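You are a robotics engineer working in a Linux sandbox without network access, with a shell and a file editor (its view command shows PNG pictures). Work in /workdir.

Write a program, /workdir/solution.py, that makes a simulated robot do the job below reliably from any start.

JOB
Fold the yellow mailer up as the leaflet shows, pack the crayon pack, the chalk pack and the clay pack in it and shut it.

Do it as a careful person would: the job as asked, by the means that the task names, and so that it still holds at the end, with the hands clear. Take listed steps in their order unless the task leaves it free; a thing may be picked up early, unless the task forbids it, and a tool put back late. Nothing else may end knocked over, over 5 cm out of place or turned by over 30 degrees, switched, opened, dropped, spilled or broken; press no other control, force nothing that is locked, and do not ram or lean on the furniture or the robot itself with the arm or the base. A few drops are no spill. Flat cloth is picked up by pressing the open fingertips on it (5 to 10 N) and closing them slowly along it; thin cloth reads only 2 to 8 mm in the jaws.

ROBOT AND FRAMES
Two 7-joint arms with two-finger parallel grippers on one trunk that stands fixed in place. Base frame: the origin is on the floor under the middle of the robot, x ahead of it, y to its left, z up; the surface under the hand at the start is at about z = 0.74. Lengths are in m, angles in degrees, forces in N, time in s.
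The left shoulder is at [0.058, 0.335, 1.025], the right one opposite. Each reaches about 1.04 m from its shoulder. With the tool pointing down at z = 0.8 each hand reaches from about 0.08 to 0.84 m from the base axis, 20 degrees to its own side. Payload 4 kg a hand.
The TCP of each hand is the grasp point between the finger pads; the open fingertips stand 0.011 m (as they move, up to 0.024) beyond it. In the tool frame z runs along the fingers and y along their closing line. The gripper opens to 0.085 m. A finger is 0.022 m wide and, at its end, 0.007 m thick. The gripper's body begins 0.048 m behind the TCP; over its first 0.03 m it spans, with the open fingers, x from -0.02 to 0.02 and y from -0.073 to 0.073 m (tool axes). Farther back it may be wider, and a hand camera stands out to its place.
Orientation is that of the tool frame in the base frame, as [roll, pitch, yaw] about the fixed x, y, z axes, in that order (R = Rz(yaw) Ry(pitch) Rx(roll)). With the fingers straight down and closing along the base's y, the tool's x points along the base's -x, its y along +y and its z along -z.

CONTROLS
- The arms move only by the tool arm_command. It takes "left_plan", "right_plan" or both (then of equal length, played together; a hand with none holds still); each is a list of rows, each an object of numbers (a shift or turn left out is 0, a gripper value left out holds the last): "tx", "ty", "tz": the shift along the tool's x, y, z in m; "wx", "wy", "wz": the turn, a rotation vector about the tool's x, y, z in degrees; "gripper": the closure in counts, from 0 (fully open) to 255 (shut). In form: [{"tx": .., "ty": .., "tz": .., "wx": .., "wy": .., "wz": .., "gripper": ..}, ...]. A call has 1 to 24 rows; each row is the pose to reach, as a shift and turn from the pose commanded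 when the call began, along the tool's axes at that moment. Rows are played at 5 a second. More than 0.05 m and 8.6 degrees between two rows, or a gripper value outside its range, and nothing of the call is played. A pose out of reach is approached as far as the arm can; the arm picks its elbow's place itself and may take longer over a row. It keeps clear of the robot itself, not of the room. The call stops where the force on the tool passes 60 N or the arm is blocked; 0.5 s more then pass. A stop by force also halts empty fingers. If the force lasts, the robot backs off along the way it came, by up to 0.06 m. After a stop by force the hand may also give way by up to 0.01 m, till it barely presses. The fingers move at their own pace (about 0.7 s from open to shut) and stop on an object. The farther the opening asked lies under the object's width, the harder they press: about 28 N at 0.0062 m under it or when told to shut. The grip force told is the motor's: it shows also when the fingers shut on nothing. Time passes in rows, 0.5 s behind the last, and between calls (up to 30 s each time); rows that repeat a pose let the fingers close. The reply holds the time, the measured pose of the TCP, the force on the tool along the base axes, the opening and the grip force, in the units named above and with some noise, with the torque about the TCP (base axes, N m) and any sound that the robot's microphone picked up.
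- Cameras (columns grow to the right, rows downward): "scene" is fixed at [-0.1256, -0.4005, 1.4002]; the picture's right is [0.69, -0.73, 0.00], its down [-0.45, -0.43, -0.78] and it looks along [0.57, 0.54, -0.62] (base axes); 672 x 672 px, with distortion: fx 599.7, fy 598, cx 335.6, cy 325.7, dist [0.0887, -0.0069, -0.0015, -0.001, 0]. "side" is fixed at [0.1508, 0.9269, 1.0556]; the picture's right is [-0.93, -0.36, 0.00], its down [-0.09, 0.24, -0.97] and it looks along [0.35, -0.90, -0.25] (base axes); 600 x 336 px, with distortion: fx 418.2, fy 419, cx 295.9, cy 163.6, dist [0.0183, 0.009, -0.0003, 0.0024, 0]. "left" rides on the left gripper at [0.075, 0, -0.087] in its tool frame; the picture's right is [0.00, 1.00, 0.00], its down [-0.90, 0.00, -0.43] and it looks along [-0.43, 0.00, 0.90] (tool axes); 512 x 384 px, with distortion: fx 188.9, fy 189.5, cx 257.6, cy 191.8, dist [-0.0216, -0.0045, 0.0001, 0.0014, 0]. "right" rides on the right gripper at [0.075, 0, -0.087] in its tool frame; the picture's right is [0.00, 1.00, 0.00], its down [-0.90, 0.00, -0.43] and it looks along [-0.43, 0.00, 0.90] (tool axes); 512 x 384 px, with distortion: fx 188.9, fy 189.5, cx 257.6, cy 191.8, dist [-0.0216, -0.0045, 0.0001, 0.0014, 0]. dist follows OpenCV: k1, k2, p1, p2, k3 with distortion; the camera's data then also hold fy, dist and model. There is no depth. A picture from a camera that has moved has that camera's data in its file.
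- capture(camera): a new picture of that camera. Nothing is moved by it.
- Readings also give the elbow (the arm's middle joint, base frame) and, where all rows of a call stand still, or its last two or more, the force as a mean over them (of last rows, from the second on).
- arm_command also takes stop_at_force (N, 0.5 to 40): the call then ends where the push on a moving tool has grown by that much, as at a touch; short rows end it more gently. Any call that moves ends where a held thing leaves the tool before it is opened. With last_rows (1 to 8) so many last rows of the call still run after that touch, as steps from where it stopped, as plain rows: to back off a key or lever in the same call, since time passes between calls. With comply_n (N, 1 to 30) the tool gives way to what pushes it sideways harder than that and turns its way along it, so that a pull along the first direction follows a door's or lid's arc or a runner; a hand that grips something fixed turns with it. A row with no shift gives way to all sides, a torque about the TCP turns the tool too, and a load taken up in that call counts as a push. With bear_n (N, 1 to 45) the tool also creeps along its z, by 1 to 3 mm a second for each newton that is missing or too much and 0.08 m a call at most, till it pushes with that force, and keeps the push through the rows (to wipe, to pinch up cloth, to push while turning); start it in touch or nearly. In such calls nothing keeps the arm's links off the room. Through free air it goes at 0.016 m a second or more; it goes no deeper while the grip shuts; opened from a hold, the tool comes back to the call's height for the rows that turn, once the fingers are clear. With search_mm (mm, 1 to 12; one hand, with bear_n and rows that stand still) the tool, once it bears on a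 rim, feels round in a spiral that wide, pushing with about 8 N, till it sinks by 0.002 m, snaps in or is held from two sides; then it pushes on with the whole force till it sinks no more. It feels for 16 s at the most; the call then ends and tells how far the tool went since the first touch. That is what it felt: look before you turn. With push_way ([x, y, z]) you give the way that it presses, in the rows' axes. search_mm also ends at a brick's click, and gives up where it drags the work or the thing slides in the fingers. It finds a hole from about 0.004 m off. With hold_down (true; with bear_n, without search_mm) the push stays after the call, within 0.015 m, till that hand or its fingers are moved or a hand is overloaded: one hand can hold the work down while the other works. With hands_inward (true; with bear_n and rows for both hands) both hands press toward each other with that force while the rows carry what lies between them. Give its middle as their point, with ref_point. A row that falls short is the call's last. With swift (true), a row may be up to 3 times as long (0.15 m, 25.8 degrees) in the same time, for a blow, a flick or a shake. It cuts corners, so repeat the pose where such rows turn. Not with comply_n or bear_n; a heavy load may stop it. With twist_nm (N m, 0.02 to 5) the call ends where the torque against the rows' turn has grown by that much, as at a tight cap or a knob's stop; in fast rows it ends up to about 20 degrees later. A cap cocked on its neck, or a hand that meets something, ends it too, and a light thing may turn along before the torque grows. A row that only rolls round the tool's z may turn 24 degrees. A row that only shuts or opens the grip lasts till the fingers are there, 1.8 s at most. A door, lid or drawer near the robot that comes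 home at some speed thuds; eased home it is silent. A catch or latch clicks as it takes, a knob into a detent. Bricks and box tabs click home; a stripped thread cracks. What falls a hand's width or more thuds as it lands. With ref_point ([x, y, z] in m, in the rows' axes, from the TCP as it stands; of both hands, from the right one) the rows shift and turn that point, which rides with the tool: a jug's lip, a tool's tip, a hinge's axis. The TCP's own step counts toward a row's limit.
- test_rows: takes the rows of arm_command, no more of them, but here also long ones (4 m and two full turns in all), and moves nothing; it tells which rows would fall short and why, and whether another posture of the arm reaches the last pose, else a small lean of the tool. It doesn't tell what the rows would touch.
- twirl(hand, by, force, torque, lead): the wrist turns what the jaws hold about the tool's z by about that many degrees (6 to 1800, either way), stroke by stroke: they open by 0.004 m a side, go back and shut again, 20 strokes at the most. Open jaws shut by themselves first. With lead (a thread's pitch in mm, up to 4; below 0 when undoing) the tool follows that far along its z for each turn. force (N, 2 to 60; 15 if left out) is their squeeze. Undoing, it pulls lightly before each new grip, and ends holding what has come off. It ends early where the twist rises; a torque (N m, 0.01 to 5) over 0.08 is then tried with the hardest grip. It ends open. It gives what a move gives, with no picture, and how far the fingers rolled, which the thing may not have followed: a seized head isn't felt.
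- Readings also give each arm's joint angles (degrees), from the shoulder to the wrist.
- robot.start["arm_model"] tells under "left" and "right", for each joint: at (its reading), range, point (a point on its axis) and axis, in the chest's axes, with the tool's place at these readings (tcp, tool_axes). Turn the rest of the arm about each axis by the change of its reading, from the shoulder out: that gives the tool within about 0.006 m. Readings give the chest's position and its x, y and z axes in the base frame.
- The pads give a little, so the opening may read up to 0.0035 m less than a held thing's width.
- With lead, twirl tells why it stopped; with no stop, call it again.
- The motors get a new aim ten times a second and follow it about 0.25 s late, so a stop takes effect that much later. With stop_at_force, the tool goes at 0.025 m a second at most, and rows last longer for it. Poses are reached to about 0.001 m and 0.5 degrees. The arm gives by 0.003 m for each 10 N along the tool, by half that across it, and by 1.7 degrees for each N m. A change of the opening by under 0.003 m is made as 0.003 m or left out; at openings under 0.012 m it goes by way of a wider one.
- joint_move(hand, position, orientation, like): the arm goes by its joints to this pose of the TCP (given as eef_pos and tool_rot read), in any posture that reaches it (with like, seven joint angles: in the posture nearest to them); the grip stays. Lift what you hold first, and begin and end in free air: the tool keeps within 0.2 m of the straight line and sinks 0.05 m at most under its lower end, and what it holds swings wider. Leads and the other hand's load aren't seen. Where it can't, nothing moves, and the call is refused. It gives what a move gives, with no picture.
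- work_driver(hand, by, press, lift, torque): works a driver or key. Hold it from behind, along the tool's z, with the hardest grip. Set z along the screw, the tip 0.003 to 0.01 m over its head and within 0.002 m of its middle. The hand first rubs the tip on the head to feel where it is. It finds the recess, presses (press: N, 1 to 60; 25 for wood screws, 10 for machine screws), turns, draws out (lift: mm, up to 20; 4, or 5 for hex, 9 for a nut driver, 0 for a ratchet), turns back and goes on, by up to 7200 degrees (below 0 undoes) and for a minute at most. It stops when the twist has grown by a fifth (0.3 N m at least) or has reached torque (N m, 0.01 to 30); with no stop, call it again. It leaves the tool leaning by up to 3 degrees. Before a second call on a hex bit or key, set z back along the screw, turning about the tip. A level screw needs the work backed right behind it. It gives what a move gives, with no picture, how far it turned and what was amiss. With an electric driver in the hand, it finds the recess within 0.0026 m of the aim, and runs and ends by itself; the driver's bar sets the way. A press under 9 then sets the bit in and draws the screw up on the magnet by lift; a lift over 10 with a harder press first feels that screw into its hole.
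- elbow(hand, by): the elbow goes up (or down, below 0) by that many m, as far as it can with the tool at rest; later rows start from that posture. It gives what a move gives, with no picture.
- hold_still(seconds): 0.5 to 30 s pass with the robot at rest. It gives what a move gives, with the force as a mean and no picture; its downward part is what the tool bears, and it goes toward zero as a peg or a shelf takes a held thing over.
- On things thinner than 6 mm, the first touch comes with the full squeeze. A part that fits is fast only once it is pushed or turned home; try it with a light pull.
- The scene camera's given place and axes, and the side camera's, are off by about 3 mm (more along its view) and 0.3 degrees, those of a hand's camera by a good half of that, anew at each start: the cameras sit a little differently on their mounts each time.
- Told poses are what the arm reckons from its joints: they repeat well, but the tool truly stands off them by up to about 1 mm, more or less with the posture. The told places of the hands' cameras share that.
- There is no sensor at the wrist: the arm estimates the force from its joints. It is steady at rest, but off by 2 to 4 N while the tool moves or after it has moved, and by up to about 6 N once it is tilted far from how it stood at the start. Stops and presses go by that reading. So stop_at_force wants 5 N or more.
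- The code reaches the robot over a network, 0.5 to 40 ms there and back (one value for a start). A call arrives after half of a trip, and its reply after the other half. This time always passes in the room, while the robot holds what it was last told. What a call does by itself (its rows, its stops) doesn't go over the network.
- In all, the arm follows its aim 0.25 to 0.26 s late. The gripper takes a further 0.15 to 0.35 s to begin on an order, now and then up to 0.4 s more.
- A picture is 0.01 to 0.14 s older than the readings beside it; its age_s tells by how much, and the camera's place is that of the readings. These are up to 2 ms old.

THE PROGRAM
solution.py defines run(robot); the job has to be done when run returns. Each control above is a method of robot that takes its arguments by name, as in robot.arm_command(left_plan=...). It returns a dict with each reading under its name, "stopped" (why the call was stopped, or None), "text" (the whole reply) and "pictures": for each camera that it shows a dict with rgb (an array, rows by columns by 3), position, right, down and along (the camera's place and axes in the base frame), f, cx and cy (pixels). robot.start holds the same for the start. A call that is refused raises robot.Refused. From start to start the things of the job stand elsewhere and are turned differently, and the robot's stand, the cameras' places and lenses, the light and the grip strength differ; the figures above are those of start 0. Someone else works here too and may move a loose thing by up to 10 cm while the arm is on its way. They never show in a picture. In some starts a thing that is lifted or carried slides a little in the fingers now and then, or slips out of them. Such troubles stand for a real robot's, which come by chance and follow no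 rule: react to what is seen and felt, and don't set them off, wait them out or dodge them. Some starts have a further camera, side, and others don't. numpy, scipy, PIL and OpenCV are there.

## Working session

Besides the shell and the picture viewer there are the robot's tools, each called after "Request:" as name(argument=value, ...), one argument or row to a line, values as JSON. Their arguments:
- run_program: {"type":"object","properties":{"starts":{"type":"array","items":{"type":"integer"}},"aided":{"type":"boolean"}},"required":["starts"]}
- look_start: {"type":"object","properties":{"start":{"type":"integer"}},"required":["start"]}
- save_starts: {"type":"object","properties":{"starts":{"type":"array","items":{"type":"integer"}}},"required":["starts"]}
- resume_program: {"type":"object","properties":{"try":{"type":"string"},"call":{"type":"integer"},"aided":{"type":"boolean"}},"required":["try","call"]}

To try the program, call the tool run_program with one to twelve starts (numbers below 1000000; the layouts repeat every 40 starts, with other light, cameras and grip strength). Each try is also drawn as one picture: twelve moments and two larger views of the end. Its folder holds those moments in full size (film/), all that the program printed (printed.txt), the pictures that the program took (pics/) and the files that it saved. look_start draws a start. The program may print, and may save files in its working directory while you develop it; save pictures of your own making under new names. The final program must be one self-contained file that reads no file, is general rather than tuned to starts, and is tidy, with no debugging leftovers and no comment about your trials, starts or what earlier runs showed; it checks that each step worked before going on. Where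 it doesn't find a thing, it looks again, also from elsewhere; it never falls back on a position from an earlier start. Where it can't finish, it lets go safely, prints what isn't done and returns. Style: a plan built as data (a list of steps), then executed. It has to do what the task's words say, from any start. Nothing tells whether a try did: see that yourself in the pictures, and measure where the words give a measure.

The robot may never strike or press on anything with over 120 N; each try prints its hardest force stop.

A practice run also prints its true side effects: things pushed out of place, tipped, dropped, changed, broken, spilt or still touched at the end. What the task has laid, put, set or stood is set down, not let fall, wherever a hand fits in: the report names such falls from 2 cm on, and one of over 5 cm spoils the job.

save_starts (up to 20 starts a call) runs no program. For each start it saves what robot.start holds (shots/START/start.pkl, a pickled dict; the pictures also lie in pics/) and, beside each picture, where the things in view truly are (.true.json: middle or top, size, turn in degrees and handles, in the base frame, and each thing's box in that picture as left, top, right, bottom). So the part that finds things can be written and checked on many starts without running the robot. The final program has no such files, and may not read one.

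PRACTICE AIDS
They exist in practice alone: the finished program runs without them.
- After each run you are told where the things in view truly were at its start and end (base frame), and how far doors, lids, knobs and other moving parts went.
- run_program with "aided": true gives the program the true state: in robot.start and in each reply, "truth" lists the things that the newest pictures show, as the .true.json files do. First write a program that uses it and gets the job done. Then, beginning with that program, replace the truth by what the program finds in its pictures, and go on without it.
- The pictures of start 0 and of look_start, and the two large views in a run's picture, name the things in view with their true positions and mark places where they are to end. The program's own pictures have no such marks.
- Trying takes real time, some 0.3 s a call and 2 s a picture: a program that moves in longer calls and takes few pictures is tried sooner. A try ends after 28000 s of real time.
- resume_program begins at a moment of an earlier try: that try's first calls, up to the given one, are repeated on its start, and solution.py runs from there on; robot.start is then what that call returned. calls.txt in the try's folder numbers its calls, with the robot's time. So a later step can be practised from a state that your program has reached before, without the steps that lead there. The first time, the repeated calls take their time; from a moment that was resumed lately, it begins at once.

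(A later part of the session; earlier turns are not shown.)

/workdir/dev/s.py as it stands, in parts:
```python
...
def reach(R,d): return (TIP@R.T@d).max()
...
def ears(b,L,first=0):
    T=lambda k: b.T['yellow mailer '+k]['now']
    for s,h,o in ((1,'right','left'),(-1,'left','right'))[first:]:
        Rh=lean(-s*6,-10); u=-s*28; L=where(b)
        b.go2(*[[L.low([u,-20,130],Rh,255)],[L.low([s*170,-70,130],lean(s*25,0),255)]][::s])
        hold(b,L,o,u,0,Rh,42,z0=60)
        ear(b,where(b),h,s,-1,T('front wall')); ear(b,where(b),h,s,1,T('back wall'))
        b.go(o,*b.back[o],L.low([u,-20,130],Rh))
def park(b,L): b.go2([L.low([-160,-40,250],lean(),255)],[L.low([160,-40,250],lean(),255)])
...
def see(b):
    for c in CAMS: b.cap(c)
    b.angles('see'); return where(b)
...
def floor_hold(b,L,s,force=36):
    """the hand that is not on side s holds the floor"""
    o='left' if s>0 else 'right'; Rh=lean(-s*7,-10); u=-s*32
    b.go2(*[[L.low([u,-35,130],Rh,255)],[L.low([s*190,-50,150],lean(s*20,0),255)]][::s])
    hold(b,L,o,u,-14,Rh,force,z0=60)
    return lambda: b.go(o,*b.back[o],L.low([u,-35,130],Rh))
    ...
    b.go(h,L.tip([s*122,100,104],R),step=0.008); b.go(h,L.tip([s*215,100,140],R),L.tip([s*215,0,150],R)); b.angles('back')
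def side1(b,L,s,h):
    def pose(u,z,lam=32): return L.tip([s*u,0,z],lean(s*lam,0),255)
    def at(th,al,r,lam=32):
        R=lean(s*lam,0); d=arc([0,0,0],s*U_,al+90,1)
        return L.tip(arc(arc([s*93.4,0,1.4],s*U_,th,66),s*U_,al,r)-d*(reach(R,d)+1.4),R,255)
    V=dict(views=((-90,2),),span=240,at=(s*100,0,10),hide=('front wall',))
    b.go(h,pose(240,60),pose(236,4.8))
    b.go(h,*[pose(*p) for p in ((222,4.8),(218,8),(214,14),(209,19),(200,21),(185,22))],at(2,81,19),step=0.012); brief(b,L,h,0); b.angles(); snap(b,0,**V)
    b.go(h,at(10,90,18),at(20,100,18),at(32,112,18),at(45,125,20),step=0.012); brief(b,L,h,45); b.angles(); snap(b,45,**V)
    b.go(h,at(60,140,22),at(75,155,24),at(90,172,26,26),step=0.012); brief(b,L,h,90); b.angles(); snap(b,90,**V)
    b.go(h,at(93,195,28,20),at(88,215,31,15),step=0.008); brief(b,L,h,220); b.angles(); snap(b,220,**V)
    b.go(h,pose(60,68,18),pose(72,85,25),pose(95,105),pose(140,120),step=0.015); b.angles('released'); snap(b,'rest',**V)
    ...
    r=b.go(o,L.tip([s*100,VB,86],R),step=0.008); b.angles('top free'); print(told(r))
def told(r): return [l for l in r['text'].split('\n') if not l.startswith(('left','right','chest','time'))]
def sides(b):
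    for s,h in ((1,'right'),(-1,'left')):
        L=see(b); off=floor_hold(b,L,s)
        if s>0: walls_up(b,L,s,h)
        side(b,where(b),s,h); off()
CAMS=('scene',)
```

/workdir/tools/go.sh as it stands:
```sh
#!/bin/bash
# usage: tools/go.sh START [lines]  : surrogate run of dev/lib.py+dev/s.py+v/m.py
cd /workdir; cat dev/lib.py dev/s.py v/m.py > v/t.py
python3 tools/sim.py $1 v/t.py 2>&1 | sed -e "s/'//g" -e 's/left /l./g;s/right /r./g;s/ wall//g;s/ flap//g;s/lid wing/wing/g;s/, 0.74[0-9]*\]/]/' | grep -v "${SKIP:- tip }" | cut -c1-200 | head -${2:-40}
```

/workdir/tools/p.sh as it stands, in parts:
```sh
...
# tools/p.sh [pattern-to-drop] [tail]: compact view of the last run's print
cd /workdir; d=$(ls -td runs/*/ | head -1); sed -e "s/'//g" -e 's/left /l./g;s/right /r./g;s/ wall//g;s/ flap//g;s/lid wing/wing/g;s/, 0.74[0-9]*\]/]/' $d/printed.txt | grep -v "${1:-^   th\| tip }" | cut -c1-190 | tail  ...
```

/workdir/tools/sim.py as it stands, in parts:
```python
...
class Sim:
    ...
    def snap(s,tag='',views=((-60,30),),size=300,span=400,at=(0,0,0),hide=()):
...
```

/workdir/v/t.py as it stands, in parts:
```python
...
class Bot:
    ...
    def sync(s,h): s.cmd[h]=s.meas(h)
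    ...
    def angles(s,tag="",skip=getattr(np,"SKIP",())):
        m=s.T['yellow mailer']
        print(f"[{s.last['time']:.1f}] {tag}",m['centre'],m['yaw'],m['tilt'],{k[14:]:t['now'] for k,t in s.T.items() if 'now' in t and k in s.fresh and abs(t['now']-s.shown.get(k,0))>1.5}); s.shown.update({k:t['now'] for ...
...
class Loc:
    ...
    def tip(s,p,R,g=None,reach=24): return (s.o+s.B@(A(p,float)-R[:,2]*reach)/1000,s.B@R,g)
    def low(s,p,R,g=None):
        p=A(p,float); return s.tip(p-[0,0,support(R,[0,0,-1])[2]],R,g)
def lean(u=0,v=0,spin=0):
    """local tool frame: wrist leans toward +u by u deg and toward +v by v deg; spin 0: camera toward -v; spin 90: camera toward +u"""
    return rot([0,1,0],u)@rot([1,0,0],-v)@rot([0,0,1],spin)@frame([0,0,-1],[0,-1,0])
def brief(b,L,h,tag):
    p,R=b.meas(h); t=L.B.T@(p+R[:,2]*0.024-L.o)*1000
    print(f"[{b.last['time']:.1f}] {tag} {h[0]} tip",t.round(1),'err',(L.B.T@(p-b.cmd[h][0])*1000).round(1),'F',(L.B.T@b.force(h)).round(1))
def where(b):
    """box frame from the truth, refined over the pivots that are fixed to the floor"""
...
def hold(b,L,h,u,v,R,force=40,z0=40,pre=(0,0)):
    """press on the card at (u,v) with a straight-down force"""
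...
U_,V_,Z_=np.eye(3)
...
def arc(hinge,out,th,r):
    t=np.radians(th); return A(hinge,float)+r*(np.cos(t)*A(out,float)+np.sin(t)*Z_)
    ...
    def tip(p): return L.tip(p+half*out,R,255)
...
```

View /workdir/v/a.png

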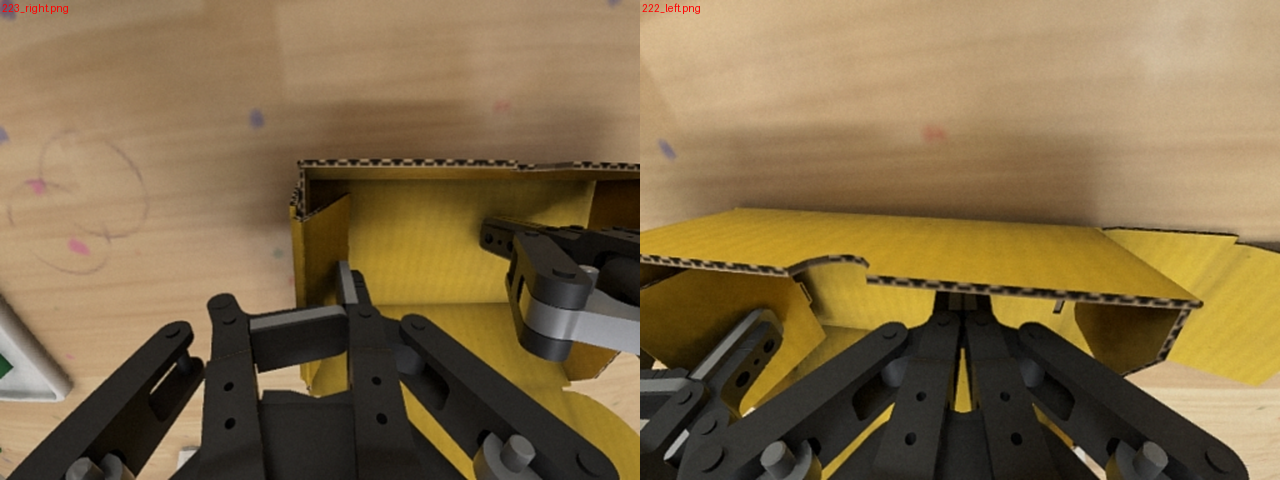

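```bash
cd /workdir; grep -l "hold_still\|time.sleep" runs/*/solution.py; for r in 020 021; do f=$(ls -d runs/${r}_*); echo == $f; sed -e "s/'//g" -e 's/left /l./g;s/right /r./g;s/ wall//g;s/ flap//g;s/lid wing/wing/g;s/, 0.74[0-9]*\]/]/' $f/printed.txt | grep -v "^   th" | cut -c1-170 | tail -32; done
```

```text
runs/004_start3/solution.py
runs/005_start3/solution.py
runs/006_start3/solution.py
runs/007_start3/solution.py
runs/009_start3/solution.py
runs/010_start3/solution.py
runs/017_start16/solution.py
runs/018_start16/solution.py
== runs/020_start34
[37.1] hold r tip [ 11.9 181.4   5. ] err [-8.9 -4.4 25.8] F [ -4.1 -11.2  35.6]
[41.5] edge l tip [-11.7 267.4   0.2] err [ 0.1 11.9  6. ] F [ 2.1 18.4  1.9]
[41.5]  [0.353, 0.158] -92.0 0 {}
[42.9] th12 l tip [-12.1 265.9  10.2] err [-0.3 11.8  4.7] F [ 1.9 18.7 -0.4]
[42.9]  [0.353, 0.157] -92.0 0 {tuck: 10.9}
[44.2] th24 l tip [-12.1 263.1  21. ] err [-0.3 13.4  6.6] F [ 2.4 18.9  3. ]
[44.2]  [0.353, 0.157] -92.0 0 {tuck: 23.2}
[46.1] th45 l tip [-12.2 250.3  39.3] err [-0.3 12.2 11.3] F [ 0.5 15.7 10.5]
[46.1]  [0.353, 0.157] -92.0 0 {tuck: 47.5}
[47.3] released [0.353, 0.157] -92.0 0 {tuck: 19.5}
[54.0] hold r tip [150.7  19.7   4. ] err [-3.9  1.9 15.3] F [-2.6 -1.  32.4]
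[54.0]  [0.352, 0.156] -92.0 0 {tuck: 19.5}
[59.2] 20 l tip [ 55.4 250.   53.6] err [ 0.4  1.  -0.1] F [-2.9  2.5 -0.9]
[59.2]  [0.352, 0.156] -92.0 0 {lid: 7.3, tuck: 27.8, back: 7.7, front: 3.7}
[61.6] 56 l tip [ 55.6 172.5 152.3] err [ 0.5 -0.1  0.7] F [-0.9  0.7 -0.4]
[61.6]  [0.352, 0.156] -92.0 0 {lid: 13.9, tuck: 32.9, back: 37.7, front: 3.7}
[63.7] released [0.352, 0.156] -92.0 0 {lid: 0.6, tuck: 20.8, back: 12.7, front: 3.7}
[68.7] 85 l tip [ 55.5  85.9 136.9] err [ 0.5 -0.2 -0.5] F [-0.9  0.9 -2.3]
[68.7]  [0.352, 0.156] -92.0 0 {lid: 9.9, tuck: 20.9, back: 74.6, front: 3.7}
[70.7]  [0.352, 0.156] -92.0 0 {lid: 7.8, tuck: 20.9, back: 123.4, front: 3.7}
[72.6] in l tip [55.2 29.2 39. ] err [0.3 0.3 0.3] F [-2.3 -0.5  2.5]
[72.6]  [0.352, 0.156] -92.0 0 {lid: 1.0, tuck: 20.6, back: 128.1, front: 3.7}
[73.7] 135 l tip [55.6 24.2 34.5] err [0.7 1.6 1.1] F [-1.5  0.7  3.3]
[73.7]  [0.352, 0.156] -92.0 0 {lid: 1.0, tuck: 20.6, back: 135.4, r.back ear: -1.0, front: 3.7}
[74.9] 142 l tip [55.7 21.8 31.8] err [0.8 3.3 3.3] F [-2.7  4.5  7.2]
[74.9]  [0.352, 0.156] -92.0 0 {lid: 1.0, tuck: 20.6, back: 139.4, l.back ear: -5.1, r.back ear: -5.1, front: 3.7}
[75.8] 147 l tip [55.6 20.3 29.7] err [0.7 4.4 4.9] F [-3.3  4.2 10.5]
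[75.8]  [0.352, 0.156] -92.0 0 {lid: 1.0, tuck: 20.6, back: 142.1, l.back ear: -10.2, r.back ear: -10.2, front: 3.7}
[76.7] 152 l tip [55.7 18.4 27.9] err [0.8 4.7 7. ] F [-3.5  5.9 14.7]
[76.7]  [0.352, 0.156] -92.0 0 {lid: 1.0, tuck: 20.6, back: 144.9, l.back ear: -16.8, r.back ear: -16.8, front: 3.7}
[79.9] released [0.352, 0.156] -92.0 0 {lid: 0.7, tuck: 20.6, back: 79.1, r.back ear: -4.8, front: 3.7, r.outer: -0.7}
[83.5] end [0.352, 0.156] -92.0 0 {lid: 0.7, tuck: 20.6, back: 79.0, r.back ear: -4.8, front: 3.7}
== runs/021_start34
[7.4] hold l tip [-0.6  2.1  7.5] err [ 3.4  6.4 15.8] F [-0.1  5.9 39.9]
[11.1] edge r tip [  21.7 -118.7    0.9] err [  0.5 -16.8   3.5] F [  4.9 -23.6  10.8]
[12.7] 6 N 19.3 r tip [  22.8 -114.3    3.8] err [  1.4 -14.1  -2.4] F [  2.7 -21.   -0.4]
[12.7]  [0.356, 0.159] -91.0 0 {front: 2.6}
[13.7] 12 N 23.2 r tip [  22.9 -113.4   11. ] err [  1.5 -17.2  -2.3] F [  1.6 -25.1   1.6]
[13.7]  [0.356, 0.159] -91.0 0 {front: 9.6}
[14.6] 18 N 21.2 r tip [  22.7 -112.    16.5] err [  1.  -17.8  -1.8] F [  3.3 -24.1  -0.3]
[14.6]  [0.356, 0.159] -91.0 0 {front: 15.3}
[15.7] 27 N 24.7 r tip [  22.9 -108.7   25.5] err [  0.8 -19.1   0.7] F [  3.  -25.9   7. ]
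[15.7]  [0.356, 0.159] -91.0 0 {front: 24.5}
[17.3] 42 N 24.0 r tip [ 22.6 -98.9  40.3] err [ -0.1 -15.3   5.4] F [  4.4 -21.7  13.8]
[17.3]  [0.356, 0.159] -91.0 0 {front: 41.7}
[19.2] released [0.356, 0.159] -91.0 0 {front: 15.9}
[23.4] 80 r tip [ 30.9 -71.9  44.7] err [ 0.  -2.3 -0.8] F [-1.8 -3.6 -0.3]
[23.4]  [0.356, 0.159] -91.0 0 {front: 73.2}
[24.9] 130 r tip [ 30.1 -30.3  40.2] err [-0.7 -0.5  1.8] F [-1.2 -3.2  4.1]
[24.9]  [0.356, 0.159] -91.0 0 {front: 123.8}
[26.1] 140 r tip [ 30.5 -24.2  34.8] err [-0.4 -0.3  2.2] F [-1.2 -2.8  4.6]
[26.1]  [0.356, 0.159] -91.0 0 {front: 134.0}
[27.2] 150 r tip [ 30.4 -20.5  31.2] err [-0.4 -1.4  5.3] F [ 2.1 -4.5  9.5]
[27.2]  [0.356, 0.159] -91.0 0 {front: 139.7, r.front ear: -9.3, l.front ear: -9.3}
[28.1] 158 r tip [ 30.3 -17.9  27.6] err [-0.5 -1.6  7.6] F [ 1.6 -6.2 14.5]
[28.1]  [0.356, 0.159] -91.0 0 {front: 144.9, r.front ear: -21.4, l.front ear: -21.4}
[29.1] 166 r tip [ 29.9 -16.   25.2] err [-0.7 -1.9 11.3] F [ 4.7 -6.7 21.3]
[29.1]  [0.356, 0.159] -91.0 0 {front: 148.7, r.front ear: -34.0, l.front ear: -34.0}
[30.0] 174 r tip [ 30.3 -15.9  24.5] err [-0.3 -3.  17.1] F [ 10.1 -10.4  33.3]
[30.0]  [0.356, 0.159] -91.0 0 {front: 149.3, r.front ear: -37.4, l.front ear: -37.4}
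[33.1] released [0.356, 0.159] -91.0 0 {front: 82.9, r.front ear: -15.4, l.front ear: -15.4}
[34.5] front [0.353, 0.158] -91.0 0 {front: 82.8, r.front ear: -15.4, l.front ear: -15.4}
```

```bash
cd /workdir; for r in 029 030 031; do f=$(ls -d runs/${r}_*); echo == $f; sed -e "s/'//g" -e 's/left /l./g;s/right /r./g;s/ wall//g;s/ flap//g;s/lid wing/wing/g;s/, 0.74[0-9]*\]/]/' $f/printed.txt | grep -v "^   th" | cut -c1-150 | tail -32; done; tail -5 runs/029_start34/calls.txt | cut -c1-200
```

```text
== runs/029_start34
[244.1] see [0.428, 0.22] -95.0 0 {front: 74.6, l.front ear: 90.8, l.back ear: 90.4, back: 56.0, r.front ear: 89.0, r.back ear: 88.7, l.inner: 18.2}
[247.6] front in [0.428, 0.22] -95.0 0 {front: 92.8, r.inner: 18.4}
[251.1] front [0.428, 0.22] -95.0 0 {front: 74.6}
[255.3] back in [0.428, 0.22] -95.0 0 {back: 92.4, r.wing: 2.2}
[258.9] back [0.428, 0.22] -95.0 0 {back: 76.5}
[258.9] see [0.428, 0.22] -95.0 0 {}
[263.1] 0 r tip [172.8   0.   21. ] err [ 0.6 -0.1  0.1] F [ 1.7 -1.1  1.6]
[263.1]  [0.428, 0.22] -95.0 0 {r.outer: 6.5, r.wall top: 14.0, r.inner: 52.0}
[265.0] 45 r tip [131.6  -0.1  67.3] err [-0.3 -0.2  0.4] F [0.8 0.3 2.7]
[265.0]  [0.428, 0.22] -95.0 0 {r.outer: 54.9, r.wall top: 9.0, r.inner: 40.9}
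[266.7] 90 r tip [68.8  1.1 75.1] err [0.6 1.1 0.6] F [ 2.7 -0.9  2.8]
[266.7]  [0.428, 0.22] -95.0 0 {r.front ear: 114.5, r.back ear: 119.9, r.outer: 96.3, r.wall top: 14.2, r.inner: 44.8}
[268.1] 220 r tip [64.1  0.9 58.5] err [-2.2  0.9  3.3] F [-0.5  1.3  6.1]
[268.1]  [0.428, 0.22] -95.0 0 {front: 71.8, back: 73.4, r.front ear: 106.0, r.back ear: 108.6, r.outer: 94.7, r.wall top: 61.7, r.inner: 50.3}
[270.6] released [0.428, 0.22] -95.0 0 {r.front ear: 89.1, r.outer: 48.9, r.wall top: 28.4, r.inner: 25.3}
[270.6] see [0.428, 0.22] -95.0 0 {}
[273.7] 30 r tip [124.3   0.2  47.8] err [-0.7  0.2  0.1] F [-2.6 -0.   1.5]
[273.7]  [0.428, 0.22] -95.0 0 {r.back ear: 88.8, r.outer: 59.9, r.wall top: 40.9, r.inner: 32.0}
[275.0] 70 r tip [89.1  0.7 61.8] err [-0.2  0.7  0.4] F [-1.1 -0.2  1.1]
[275.0]  [0.428, 0.22] -95.0 0 {r.outer: 85.8, r.wall top: 35.6, r.inner: 29.3}
[275.9] 90 r tip [73.3  0.1 55.5] err [-0.4  0.1 -0.2] F [ 0.3 -2.4  0.3]
[275.9]  [0.428, 0.22] -95.0 0 {r.back ear: 91.7, r.outer: 90.3, r.wall top: 47.5, r.inner: 38.1}
[277.3] down r tip [79.9  0.1 26.6] err [-0.9  0.1  1.3] F [0.4 0.1 1.9]
[277.3]  [0.428, 0.22] -95.0 0 {r.front ear: 96.1, r.back ear: 97.4, r.wall top: 61.7, r.inner: 89.6}
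[278.4]  [0.428, 0.22] -95.0 0 {r.front ear: 89.2, r.back ear: 89.2, r.inner: 104.3}
[280.5] shut r tip [90.  -0.1 25.9] err [-0.3 -0.   0. ] F [ 2.4 -2.7 -0.7]
[280.5]  [0.428, 0.22] -95.0 0 {r.wall top: 58.5, r.inner: 121.0}
0.0091 []
[280.5] see [0.428, 0.22] -95.0 0 {}
[282.3] open [0.428, 0.22] -95.0 0 {r.wall top: 48.4, r.inner: 114.5}
[]
[282.3] see [0.428, 0.22] -95.0 0 {}
== runs/030_start34
[266.7] see [0.428, 0.22] -95.0 0 {r.inner: 44.8, r.wall top: 14.2, front: 73.6, l.front ear: 90.8, r.outer: 96.3, r.back ear: 120.0, r.front ear: 114
[267.8] 66 r tip [67.8  0.7 71.1] err [-1.3  0.8  2.9] F [-1.   2.2  6.6]
[267.8]  [0.428, 0.22] -95.0 0 {r.inner: 57.2, r.wall top: 16.9, r.back ear: 112.7, r.front ear: 108.7}
[268.7] 60 r tip [66.8 -0.3 64.1] err [-2.2 -0.3  2.8] F [2.  0.4 3.6]
[268.7]  [0.428, 0.22] -95.0 0 {r.inner: 63.1, r.wall top: 35.7, r.outer: 94.0, r.back ear: 104.2, r.front ear: 102.8}
[269.6] 56 r tip [67.8 -0.1 59.1] err [-2.1 -0.1  2.5] F [0.1 0.8 6.4]
[269.6]  [0.428, 0.22] -95.0 0 {r.wall top: 51.8, r.outer: 92.4, r.back ear: 98.8, r.front ear: 98.2}
[270.6] 52 r tip [68.1 -1.1 54.2] err [-2.7 -1.2  2.2] F [ 0.3 -1.1  4. ]
[270.6]  [0.428, 0.22] -95.0 0 {r.inner: 60.5, r.wall top: 65.6, front: 72.0, r.outer: 89.3, r.back ear: 94.4, r.front ear: 93.5}
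[271.5] 47 r tip [67.9 -1.5 48.8] err [-3.  -1.6  1.8] F [-1.1  0.3  5.2]
[271.5]  [0.428, 0.22] -95.0 0 {r.inner: 65.6, r.wall top: 70.3, r.outer: 87.6, r.back ear: 88.6, r.front ear: 88.5}
[274.4] released [0.428, 0.22] -95.0 0 {r.inner: 33.5, r.wall top: 33.8, r.outer: 50.2}
[277.4] 30 r tip [123.4  -1.4  46.2] err [-1.7 -1.3 -1.4] F [-5.  -0.5 -0.3]
[277.4]  [0.428, 0.22] -95.0 0 {r.inner: 43.0, r.wall top: 46.7}
[278.8] 70 r tip [88.9 -0.3 60.7] err [-0.4 -0.3 -0.7] F [-1.8 -0.9 -0.6]
[278.8]  [0.428, 0.22] -95.0 0 {r.inner: 41.2, r.wall top: 44.1, r.outer: 73.1}
[279.9] 90 r tip [72.8 -1.3 54.8] err [-0.9 -1.2 -0.8] F [ 0.1 -1.1  0.8]
[279.9]  [0.428, 0.22] -95.0 0 {r.inner: 43.3, r.wall top: 46.1, r.outer: 88.3}
STOP stopped in row 4 (r.hand): the held thing l.the tool; the commanded pose is now the measured one
[281.9] down r tip [79.7 -0.8 26.6] err [0. 0. 0.] F [ 1.7 -1.7  1.2]
[281.9]  [0.428, 0.22] -95.0 0 {r.inner: 87.2, r.wall top: 63.4, r.outer: 91.4, r.back ear: 97.8, r.front ear: 97.0}
[283.0]  [0.428, 0.219] -95.0 0 {r.inner: 104.1, r.outer: 89.4, r.back ear: 89.7, r.front ear: 89.5}
[284.6] shut r tip [89.7  1.  25.7] err [-0.5  0.9 -0.2] F [1.1 0.3 0.3]
[284.6]  [0.429, 0.22] -95.0 0 {r.inner: 119.7, r.wall top: 59.8}
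0.0091 []
[284.6] see [0.429, 0.22] -95.0 0 {}
[286.4] open [0.428, 0.219] -95.0 0 {r.inner: 111.2, r.wall top: 50.3}
[]
[286.4] see [0.428, 0.219] -95.0 0 {}
== runs/031_start34
[284.6] see [0.429, 0.22] -95.0 0 {r.wall top: 59.6, r.inner: 120.0, r.outer: 90.3, r.back ear: 89.8, r.front ear: 89.8, front: 71.2, l.front ear: 90.
[290.1] eased [0.429, 0.217] -95.0 0 {r.wall top: 49.9, tuck: 19.3}
0.014
[291.4] 72 l tip [100.7 -34.9  72.2] err [0.6 1.1 0.1] F [-1.7 -0.9 -0.9]
[291.4]  [0.428, 0.218] -95.0 0 {}
[]
[292.4] 66 l tip [ 99.6 -35.3  69.1] err [-0.5  0.7  2.9] F [-3.3 -1.8  7.2]
[292.4]  [0.428, 0.218] -95.0 1 {}
[]
[293.3] 60 l tip [100.2 -35.3  68.8] err [-0.   0.6  8.5] F [-5.6 -2.3 22.6]
[293.3]  [0.428, 0.217] -95.0 1 {}
[]
[294.2] 54 l tip [100.4 -35.3  68.7] err [ 0.1  0.5 14.2] F [-8.2 -3.3 35. ]
[294.2]  [0.428, 0.217] -95.0 1 {r.wall top: 53.1, r.inner: 117.8}
[]
[295.2] 48 l tip [101.  -35.1  68.4] err [ 0.6  0.7 19.7] F [-10.9  -5.6  49.8]
[295.2]  [0.428, 0.217] -94.0 2 {r.wall top: 55.0}
[]
[297.1] shut [0.428, 0.217] -94.0 1 {r.wall top: 57.0, r.inner: 122.4}
0.0091 []
[300.1] open [0.427, 0.216] -94.0 4 {r.wall top: 62.0, r.inner: 105.7, back: 75.9}
0.028 []
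[301.6] top free [0.427, 0.207] -94.0 0 {r.wall top: 52.3, r.inner: 100.2, r.outer: 88.5}
[]
[301.6] see [0.427, 0.207] -94.0 0 {}
204 280.5 s capture
205 280.6 s capture
206 282.3 s arm_command
207 282.3 s capture
208 282.4 s capture
```

```bash
cd /workdir
python3 - <<'E'
s=open('dev/s.py').read()
i=s.index('def side1'); j=s.index('def told')
open('dev/old_side.py','w').write(s[i:j])
s=s[:i]+'''def roll(b,L,s,h,v=-18):
    R=lean(0,0,-s*90); V=dict(views=((-90,2),),span=240,at=(s*100,0,10),hide=('front wall',))
    def at(u,z): return L.tip([s*(u+11),v,z],R,255)
    def go(*pts,tag='',step=0.012):
        r=b.go(h,*[at(*p) for p in pts],step=step); brief(b,L,h,tag); b.angles(); snap(b,tag,**V); print(told(r) or '',end='')
    def ring(c,r,t): return (c+r*np.cos(np.radians(t)),1.4+r*np.sin(np.radians(t)))
    b.go(h,L.tip([s*235,v,110],lean(),255)); b.go(h,at(224,110),turn=22); b.go(h,at(224,30),at(224,6))
    go((212,6),*[(ring(159,55,t)[0],ring(159,55,t)[1]-11) for t in (28,38,48)],tag='48')
    go((180,30),(168,27),(158,25),tag='90')
    go(*[ring(93.4,71,t) for t in (28,40,55,70)],tag='70')
    go(*[ring(93.4,71,t) for t in (85,95,100)],tag='up')
    go((80,66),(79,60),tag='60',step=0.004)
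    for z in (54,49): go((78,z),tag=z,step=0.003)
def home(b,L,s,o,v=-5):
    R=lean(-s*50,-8); V=dict(views=((-90,2),),span=300,at=(s*60,0,30),hide=('front wall',))
    def at(t,more=0):
        n=arc([0,0,0],s*U_,t-90+180,1)
        return L.tip(arc([s*86.7,v,60.5],s*U_,t,42)-n*(reach(R,n)+1.4-more),R,255)
    b.go(o,L.tip([-s*25,v-10,60],lean(-s*20,-10)),L.tip([s*15,v,70],R),at(205)); snap(b,'',**V)
    for a,c,m in ((205,250,0),(250,270,0),(270,270,3),(270,270,7)):
        r=b.go(o,*[at(t,m) for t in np.linspace(a,c,5)[1:]],step=0.006); brief(b,L,o,c); b.angles(); print(told(r) or '',end='')
    snap(b,'',**V)
    b.go(o,at(250),L.tip([s*15,v,60],R),step=0.015); b.angles('pusher off')
'''+s[j:s.index('def sides')]+"CAMS=('scene',)\n"
open('dev/s.py','w').write(s)
E
cat > v/m.py <<'E'
CAMS=('scene','right')
SIM=dict(box=(0.428,0.22,-95),fold={'front wall':75,'back wall':76,'ear':90,'tuck flap':20,'inner wall':18})
def run(robot):
    b=Bot(robot); L=see(b)
    if hasattr(robot,'snap'): park(b,L); floor_hold(b,L,1)
    else: p,R=b.cmd['left']; b.go('left',(p+[0,0,0.025],R),step=0.008); b.sync('left'); b.go('left',L.low([-32,-14,30],lean(-7,-10))); hold(b,L,'left',-32,-14,lean(-7,-10),36,z0=30)
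    L=where(b); roll(b,L,1,'right'); b.go('left',*b.back['left']); home(b,L,1,'left')
    b.go('right',L.tip([89,-18,66],lean(0,0,-90)),step=0.005); b.go('right',L.tip([120,-18,110],lean(0,0,-90))); see(b)
E
SKIP=xxx tools/go.sh 34 60
```

```text
[0.2] see [0.428, 0.22] -95.0 0.0 {front: 75.0, back: 76.0, tuck: 20.0, r.front ear: 90.0, r.back ear: 90.0, r.inner: 18.0, l.front ear: 90.0, l.back ear: 90.0, l.inner: 18.0}
[5.6] hold l tip [-32.2 -14.1   5.2] err [ 1.3  2.  10.6] F [ 0.8  1.5 32.8]
[9.8] 48 r tip [210.  -19.   31.9] err [ 2.9 -0.9  0.7] F [ 4.8 -1.5  2.1]
[9.8]  [0.4277, 0.2204] -95.1 0.0 {back: 82.3, r.wall top: 7.7, r.inner: 39.2}
[]   ## call 11 [] {r:wedge>r.inner: 2.1}
[11.1] 90 r tip [170.7 -18.5  25.4] err [ 1.5 -0.5  0.4] F [ 2.9 -0.9  1.4]
[11.1]  [0.4274, 0.2205] -95.2 0.1 {r.outer: 5.3, r.wall top: 11.1, r.inner: 73.4}
[][12.8] 70 r tip [130.2 -18.9  68.7] err [ 1.4 -0.8  0.5] F [ 2.1 -1.2  1.8]
[12.8]  [0.4269, 0.2206] -95.5 0.1 {r.outer: 18.9, r.inner: 99.3}
[][14.1] up r tip [ 92.1 -18.   71.3] err [ 0.  0. -0.] F [-0.  0. -0.]
[14.1]  [0.4269, 0.2206] -95.5 0.0 {r.outer: 8.5, r.wall top: -0.1, r.inner: 45.0}
[][15.2] 60 r tip [ 90. -18.  60.] err [-0.  0. -0.] F [-0. -0. -0.]
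[15.2]  [0.4269, 0.2207] -95.5 0.0 {}
[][16.1] 54 r tip [ 89.1 -17.7  54.8] err [0.  0.3 0.8] F [0.1 0.5 2.4]
[16.1]  [0.4269, 0.2207] -95.5 0.0 {}
[][16.8] 49 r tip [ 89.  -14.2  52.4] err [0.  3.4 3.4] F [ 0.   5.3 10.5]
[16.8]  [0.4265, 0.2206] -95.7 0.0 {front: 80.2}
[]   ## call 18 [] {l:knuckle>r:cam: 54.5, l:link>r:cam: 28.3}
   ## call 19 [] {l:knuckle>r:cam: 21.3}
[21.1] 250 l tip [67.4 -5.  22.8] err [-0. -0. -0.] F [ 0. -0. -0.]
[21.1]  [0.4211, 0.2203] -97.3 0.0 {front: 84.5, r.front ear: 92.4}
[][22.2] 270 l tip [79.6 -5.  18.5] err [-0. -0. -0.] F [ 0. -0. -0.]
[22.2]  [0.4208, 0.2202] -97.4 0.0 {}
[][23.3] 270 l tip [82.6 -5.  18.5] err [-0. -0. -0.] F [-0.  0. -0.]
[23.3]  [0.4205, 0.2201] -97.5 0.0 {}
[]   ## call 22 [] {r:pad>l:wedge-1: 3.2}
[24.4] 270 l tip [85.2 -5.1 17.9] err [-1.4 -0.1 -0.5] F [-3.4 -0.1 -0.4]
[24.4]  [0.4202, 0.2201] -97.6 0.0 {back: 80.6, r.front ear: 88.8}
[]   ## call 23 [] {r:pad>l:wedge-1: 1.7, l:knuckle>r:cam: 22.5, l:link>r:cam: 19.1}
[26.1] pusher off [0.42, 0.2201] -97.7 0.0 {}
[27.9] see [0.4199, 0.2201] -97.7 0.0 {}
sim 27 calls 28 s; real 5 hardest 40
```

View /workdir/v/s.png

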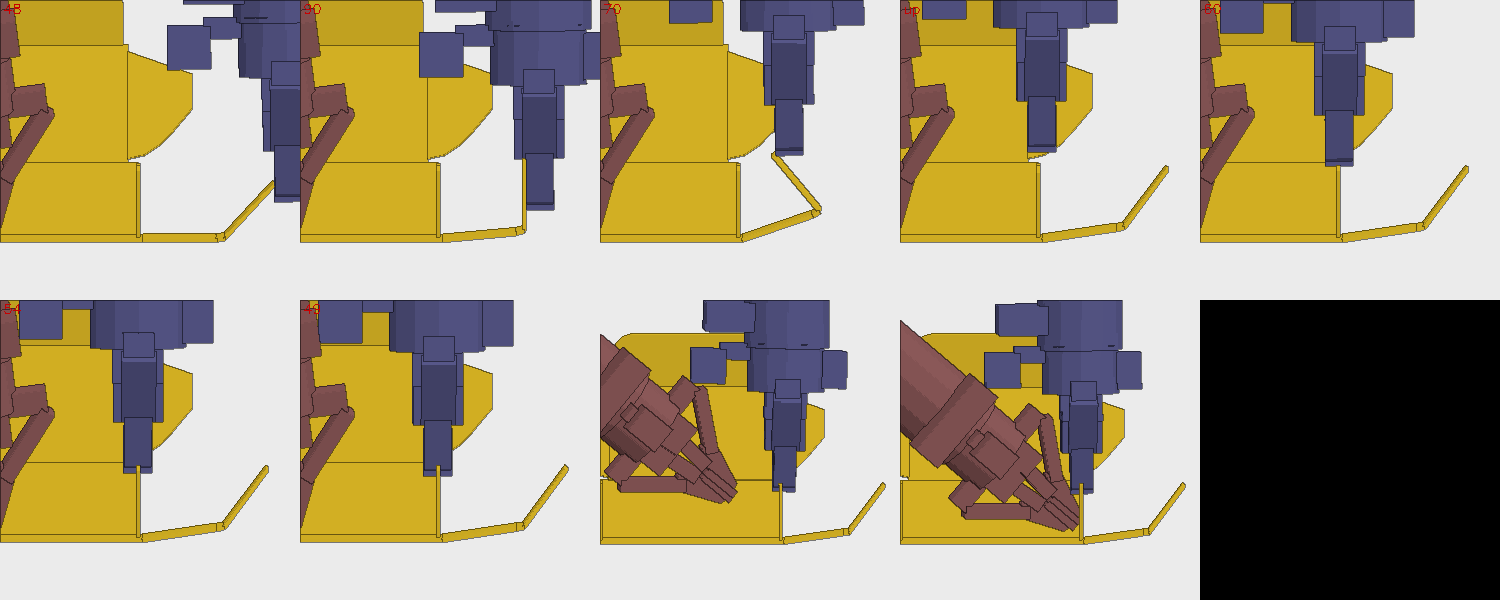

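```bash
cd /workdir; python3 - <<'E'
s=open('dev/s.py').read()
i=s.index('def roll'); j=s.index('def home')
s=s[:i]+'''def roll(b,L,s,h,v=-18):
    V=dict(views=((-90,2),),span=240,at=(s*100,0,10),hide=('front wall',))
    def at(u,z,lam):
        """the leading edge of the fingertips at (u,z)"""
        t=np.radians(lam); return L.tip([s*(u+11*np.cos(t)),v,z-11*np.sin(t)],lean(s*lam,0,-s*90),255)
    def go(*pts,tag='',step=0.012):
        r=b.go(h,*[at(*p) for p in pts],step=step); brief(b,L,h,tag); b.angles(); snap(b,tag,**V); print(*told(r),end='')
    def ring(t,r=74): return (93.4+r*np.cos(np.radians(t)),1.4+r*np.sin(np.radians(t)))
    b.go(h,L.tip([s*235,v,110],lean(),255)); b.go(h,at(224,110,0),turn=22); b.go(h,at(224,30,20),at(224,9.5,20))
    go((210,9.5,20),(206,16,22),(201,21,26),tag='lift')
    go((185,20,30),(171,18,30),(165,18,30),tag='in')
    go((*ring(20),30),(*ring(32),26),(*ring(45),18),(*ring(60),8),tag='60')
    go(*[(*ring(t),0) for t in (75,90,100)],tag='up')
    go((80,67,0),(79,60,0),tag='60',step=0.004)
    for z in (54,49): go((78,z,0),tag=z,step=0.003)
'''+s[j:]
s=s.replace("R=lean(-s*50,-8); V","R=lean(-s*52,-8); V").replace("print(told(r) or '',end='')","print(*told(r),end='')")
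open('dev/s.py','w').write(s)
E
sed -i "s/'front wall':75,'back wall':76/'front wall':88,'back wall':88/" v/m.py; SKIP=xxx tools/go.sh 34 60
```

```text
[0.2] see [0.428, 0.22] -95.0 0.0 {front: 88.0, back: 88.0, tuck: 20.0, r.front ear: 90.0, r.back ear: 90.0, r.inner: 18.0, l.front ear: 90.0, l.back ear: 90.0, l.inner: 18.0}
[5.6] hold l tip [-32.2 -14.1   5.2] err [ 1.3  2.  10.6] F [ 0.7  1.5 32.6]
[10.0] lift r tip [211.8 -18.1  16. ] err [ 0.8 -0.1 -0.2] F [ 1.5 -0.2  0. ]
[10.0]  [0.4279, 0.2204] -95.0 0.0 {back: 92.2, r.outer: 3.1, r.wall top: 3.2, r.inner: 25.4}
   ## call 11 [] {r:wedge>r.inner: 2.6, r:link>r.inner: 7.3}
[11.3] in r tip [177.6 -19.3  12.6] err [ 2.9 -1.2  0.2] F [ 6.7 -2.7  2.4]
[11.3]  [0.4274, 0.2205] -95.4 0.0 {r.outer: 1.3, r.wall top: 11.2, r.inner: 48.1}
   ## call 12 [] {r:link>r.inner: 9.0}
[13.0] 60 r tip [146.8 -21.4  65.8] err [ 5.  -3.1  1.9] F [ 8.6 -5.5  6.8]
[13.0]  [0.4266, 0.2215] -96.5 0.1 {r.outer: 47.7, r.wall top: 8.6, r.inner: 36.2}
   ## call 13 [] {r:link>r.inner: 35.2}
[14.5] up r tip [ 94.5 -20.   76.3] err [ 2.6 -1.8  2. ] F [ 4.4 -2.8  6.5]
[14.5]  [0.4257, 0.2214] -97.2 0.1 {r.outer: 90.5, r.inner: 33.7}
   ## call 14 [] {r:link>lid: 6.3, r:link>tuck: 11.0}
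[15.6] 60 r tip [ 91.5 -21.7  65.8] err [ 1.5 -3.3  5.8] F [ 5.1 -6.6 18.8]
[15.6]  [0.4254, 0.2213] -97.4 0.0 {back: 88.8, r.outer: 88.5, r.wall top: 56.0, r.inner: 35.3}
   ## call 15 [] {r:link>tuck: 13.4, r:link>lid: 4.8, r:knuckle>tuck: 3.9}
[16.5] 54 r tip [ 90.2 -21.   62. ] err [ 1.2 -2.7  8. ] F [ 3.1 -3.9 25.7]
[16.5]  [0.4254, 0.2213] -97.4 0.0 {r.wall top: 90.1, r.inner: 20.1}
   ## call 16 [] {r:knuckle>tuck: 3.5}
[17.2] 49 r tip [ 90.4 -20.8  61.5] err [ 1.3 -2.5 12.5] F [ 3.5 -4.7 40.1]
[17.2]  [0.4255, 0.2213] -97.4 0.0 {r.outer: 86.8, r.wall top: 93.2}
   ## call 17 [] {r:knuckle>tuck: 2.8}
   ## call 18 [] {r:knuckle>tuck: 7.3, l:knuckle>r:cam: 48.2, l:link>r:cam: 15.2, r:link>lid: 7.8}
   ## call 19 [] {r:link>lid: 8.7, r:knuckle>tuck: 11.8, r:link>tuck: 8.8}
[21.7] 250 l tip [66.9 -4.8 23.4] err [-0.8  0.2  0.6] F [-2.5  0.2  1.8]
[21.7]  [0.4216, 0.2265] -92.3 1.9 {r.outer: 88.8, r.wall top: 91.1, r.inner: 73.9}
   ## CLICK right
   ## call 20 [] {r:link>lid: 1.4, r:knuckle>tuck: 6.2}
[22.8] 270 l tip [76.8 -4.8 19.6] err [-2.9  0.1  1.2] F [-8.5 -0.   4.7]
[22.8]  [0.4204, 0.226] -91.6 2.0 {r.inner: 89.6}
   ## call 21 [] {r:link>lid: 1.1, r:knuckle>tuck: 6.4, l:block>lid: 2.3}
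[23.9] 270 l tip [77.8 -4.9 19.6] err [-4.8 -0.1  1.3] F [-13.5  -1.8   6.1]
[23.9]  [0.4191, 0.2254] -90.9 2.2 {}
   ## call 22 [] {l:block>lid: 3.6, r:knuckle>tuck: 7.1}
[25.0] 270 l tip [81.4 -5.  19.1] err [-5.2 -0.1  0.8] F [-14.2  -1.    5.5]
[25.0]  [0.4182, 0.2217] -90.4 1.3 {}
   ## call 23 [] {r:knuckle>tuck: 3.5, l:block>lid: 6.1, l:link>l.front ear: 0.9, l:link>l.back ear: 0.7, l:block>l.wing: 1.2}
[26.7] pusher off [0.4183, 0.2215] -90.5 3.1 {back: 86.5, lid: -2.1, r.wall top: 93.5, r.inner: 86.1, l.front ear: 80.7, l.back ear: 86.6}
   ## call 24 [] {l:block>l.wing: 1.2}
[28.5] see [0.4184, 0.2182] -91.8 0.0 {lid: 0.0, r.wall top: 90.6, r.inner: 89.0}
sim 27 calls 29 s; real 7 hardest 48
```

View /workdir/v/s.png

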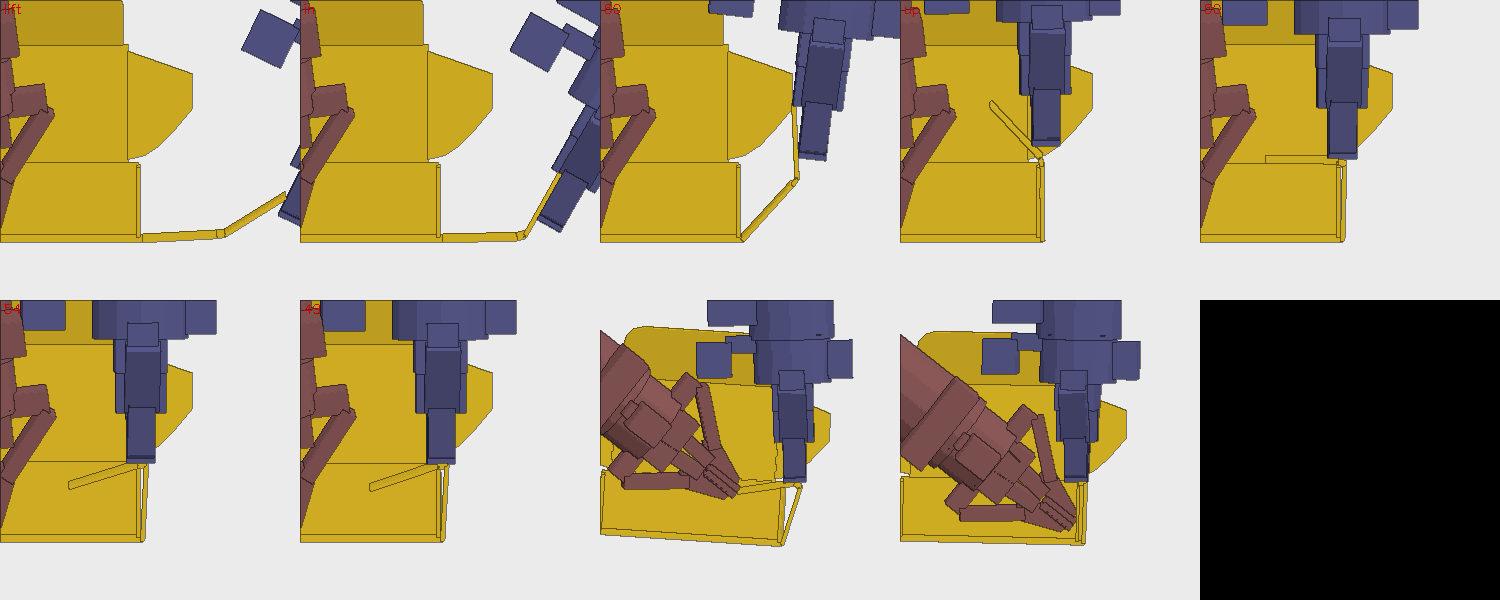

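```bash
cd /workdir; python3 - <<'E'
s=open('dev/s.py').read()
i=s.index('def roll'); j=s.index('def told')
s=s[:i]+'''def roll(b,L,s,h,v=20):
    V=dict(views=((-90,2),),span=240,at=(s*100,0,10),hide=('front wall',))
    def pose(u,z,lam=32,fw=0): return L.tip([s*u,v,z],lean(s*lam,-fw),255)
    def at(th,al,r,lam=32,fw=0):
        R=lean(s*lam,-fw); d=arc([0,0,0],s*U_,al+90,1)
        return L.tip(arc(arc([s*93.4,v,1.4],s*U_,th,66),s*U_,al,r)-d*(reach(R,d)+1.4),R,255)
    def go(*way,tag='',step=0.012):
        r=b.go(h,*way,step=step); brief(b,L,h,tag); b.angles(); snap(b,tag,**V); print(*told(r),end='')
    b.go(h,pose(240,60),pose(236,4.8))
    go(*[pose(*p) for p in ((222,4.8),(218,8),(214,14),(209,19),(200,19),(185,17))],at(2,78,15,40),tag='in')
    go(at(10,85,14,38),at(20,90,14,34),at(32,98,13,32),at(45,108,12,28,5),tag='45')
    go(at(60,122,11,20,12),at(75,137,10,10,18),at(90,152,9,0,18),tag='90')
    go(pose(90,68,0,18),pose(89,62,0,18),tag='62',step=0.004)
    for z in (57,52): go(pose(88,z,0,18),tag=z,step=0.003)
def home(b,L,s,o,v=-30):
    R=lean(-s*45,-8); V=dict(views=((-90,2),),span=300,at=(s*60,0,30),hide=('front wall',))
    def at(t,more=0):
        n=arc([0,0,0],s*U_,t-90+180,1)
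        return L.tip(arc([s*86.7,v,60.5],s*U_,t,42)-n*(reach(R,n)+1.4-more),R,255)
    b.go(o,L.tip([-s*25,v,70],lean(-s*25,-10)),L.tip([s*15,v,85],R),at(180)); snap(b,'',**V)
    for a,c,m in ((180,235,0),(235,255,0),(255,263,0),(263,270,0),(270,270,3),(270,270,7)):
        r=b.go(o,*[at(t,m) for t in np.linspace(a,c,5)[1:]],step=0.008); brief(b,L,o,c); b.angles(); print(*told(r),end='')
    snap(b,'',**V)
    b.go(o,at(250),L.tip([s*15,v,60],R),step=0.015); b.angles('pusher off')
'''+s[j:]
open('dev/s.py','w').write(s)
s=open('v/m.py').read()
s=s.replace("b.go('right',L.tip([89,-18,66],lean(0,0,-90)),step=0.005); b.go('right',L.tip([120,-18,110],lean(0,0,-90)))","b.go('right',L.tip([89,20,68],lean(0,-18)),step=0.005); b.go('right',L.tip([140,10,110],lean(0,-18)))")
open('v/m.py','w').write(s)
E
SKIP=xxx tools/go.sh 34 60
```

```text
[0.2] see [0.428, 0.22] -95.0 0.0 {front: 88.0, back: 88.0, tuck: 20.0, r.front ear: 90.0, r.back ear: 90.0, r.inner: 18.0, l.front ear: 90.0, l.back ear: 90.0, l.inner: 18.0}
[5.6] hold l tip [-32.2 -14.1   5.2] err [ 1.3  2.  10.6] F [ 0.7  1.5 32.6]
   ## call 8 [] {r:wedge>r.inner: 4.2}
[9.2] in r tip [172.6  19.7  16.4] err [ 1.1 -0.3 -0.1] F [ 2.8 -0.6  0.2]
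[9.2]  [0.4279, 0.2204] -95.0 0.1 {back: 92.3, r.outer: 11.0, r.wall top: 11.3, r.inner: 46.2}
   ## call 9 [] {r:wedge>r.inner: 5.9}
[10.9] 45 r tip [144.8  19.4  61.5] err [ 1.7 -0.6 -0. ] F [ 3.4 -0.9  1. ]
[10.9]  [0.4274, 0.2203] -95.3 0.1 {r.outer: 51.8, r.wall top: 5.5, r.inner: 28.5}
   ## call 10 [] {r:wedge>r.inner: 9.4, r:block>tuck: 6.2}
[12.4] 90 r tip [91.4 19.6 80.3] err [ 2.2 -0.4  1.9] F [ 5.1 -1.6  5.8]
[12.4]  [0.4275, 0.2207] -95.2 0.0 {back: 89.7, tuck: 22.5, r.outer: 90.7, r.wall top: 7.8, r.inner: 33.9}
   ## call 11 [] {r:wedge>r.inner: 8.1, r:block>tuck: 6.8}
[13.7] 62 r tip [95.8 18.1 71. ] err [ 6.1 -1.9  9. ] F [11.3 -6.4 27.6]
[13.7]  [0.4263, 0.2221] -95.7 0.1 {tuck: 19.0, r.wall top: 19.6, r.inner: 27.6}
   ## call 12 [] {r:block>tuck: 2.6, r:wedge>r.inner: 7.6}
[14.4] 57 r tip [95.8 17.9 70.1] err [ 7.1 -2.2 13. ] F [13.3 -8.1 41.1]
[14.4]  [0.4262, 0.2222] -95.7 0.0 {r.inner: 30.0}
   ## call 13 [] {r:block>tuck: 8.9, r:wedge>r.inner: 5.9}
[15.1] 52 r tip [95.2 18.2 69.6] err [ 6.6 -2.1 17.6] F [12.9 -9.5 55.1]
[15.1]  [0.4262, 0.2222] -95.7 0.0 {r.wall top: 25.8, r.inner: 24.6}
   ## call 14 [] {r:block>tuck: 7.0, r:wedge>r.inner: 1.1}
   ## call 15 [] {r:wedge>r.inner: 8.9, l:wedge>r.inner: 1.1}
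   ## call 16 [] {l:wedge>r.inner: 1.0, r:wedge>r.inner: 6.4, l:wedge>front: 4.0, l:link>front: 53.6}
STOP l.force
[19.2] 235 l tip [ 46.5 -32.1  50. ] err [0. 0. 0.] F [-0.1  0.   0.8]
[19.2]  [0.4337, 0.2262] -92.2 0.0 {front: 84.1}
   ## call 17 [] {l:link>front: 52.4, r:wedge>r.inner: 3.5, l:wedge>front: 3.1}
STOP l.force
[20.0] 255 l tip [ 47.1 -33.3  49.5] err [0. 0. 0.] F [-0.1  0.   0.7]
[20.0]  [0.4337, 0.2262] -92.2 0.0 {}
   ## call 18 [] {l:link>front: 55.7, r:wedge>r.inner: 3.5, l:wedge>front: 2.5}
STOP l.force
[20.9] 263 l tip [ 51.3 -35.3  49. ] err [0. 0. 0.] F [-0.1  0.1  0.8]
[20.9]  [0.4337, 0.2262] -92.2 0.0 {front: 81.3}
   ## call 19 [] {l:link>front: 51.7, l:link>r.inner: 6.5, r:wedge>r.inner: 22.6}
STOP l.force
[21.8] 270 l tip [ 52.1 -35.7  48.7] err [0. 0. 0.] F [-2.   0.1  0.9]
[21.8]  [0.4336, 0.2262] -92.2 0.0 {}
   ## call 20 [] {l:link>front: 48.1, l:link>r.inner: 9.1, r:wedge>r.inner: 33.4}
STOP l.force
[22.7] 270 l tip [ 53.6 -35.7  48.6] err [0. 0. 0.] F [-6.5 -0.5  1.5]
[22.7]  [0.4336, 0.2262] -92.2 0.0 {r.outer: 89.1}
   ## call 21 [] {l:link>r.inner: 11.3, r:wedge>r.inner: 44.0, l:link>front: 49.0}
STOP l.force
[23.6] 270 l tip [ 56.1 -35.6  48.4] err [0. 0. 0.] F [-8.1 -0.6  1.7]
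[23.6]  [0.4335, 0.2261] -92.2 0.0 {r.outer: 86.3, r.wall top: 31.8, r.inner: 21.0}
   ## call 22 [] {l:link>front: 52.4, l:link>r.inner: 7.6, r:wedge>r.inner: 28.8}
STOP l.force
[24.1] pusher off [0.4334, 0.2261] -92.1 0.0 {r.outer: 88.9, r.wall top: 29.3}
   ## call 23 [] {l:link>r.inner: 5.9, r:wedge>r.inner: 20.6, r:link>r.inner: 1.0}
   ## call 24 [] {r:link>r.inner: 1.0, r:wedge>r.inner: 0.6}
[25.9] see [0.4188, 0.2537] -86.8 0.0 {r.front ear: 87.1, r.outer: 45.8, r.wall top: 10.9}
sim 26 calls 26 s; real 6 hardest 65
```

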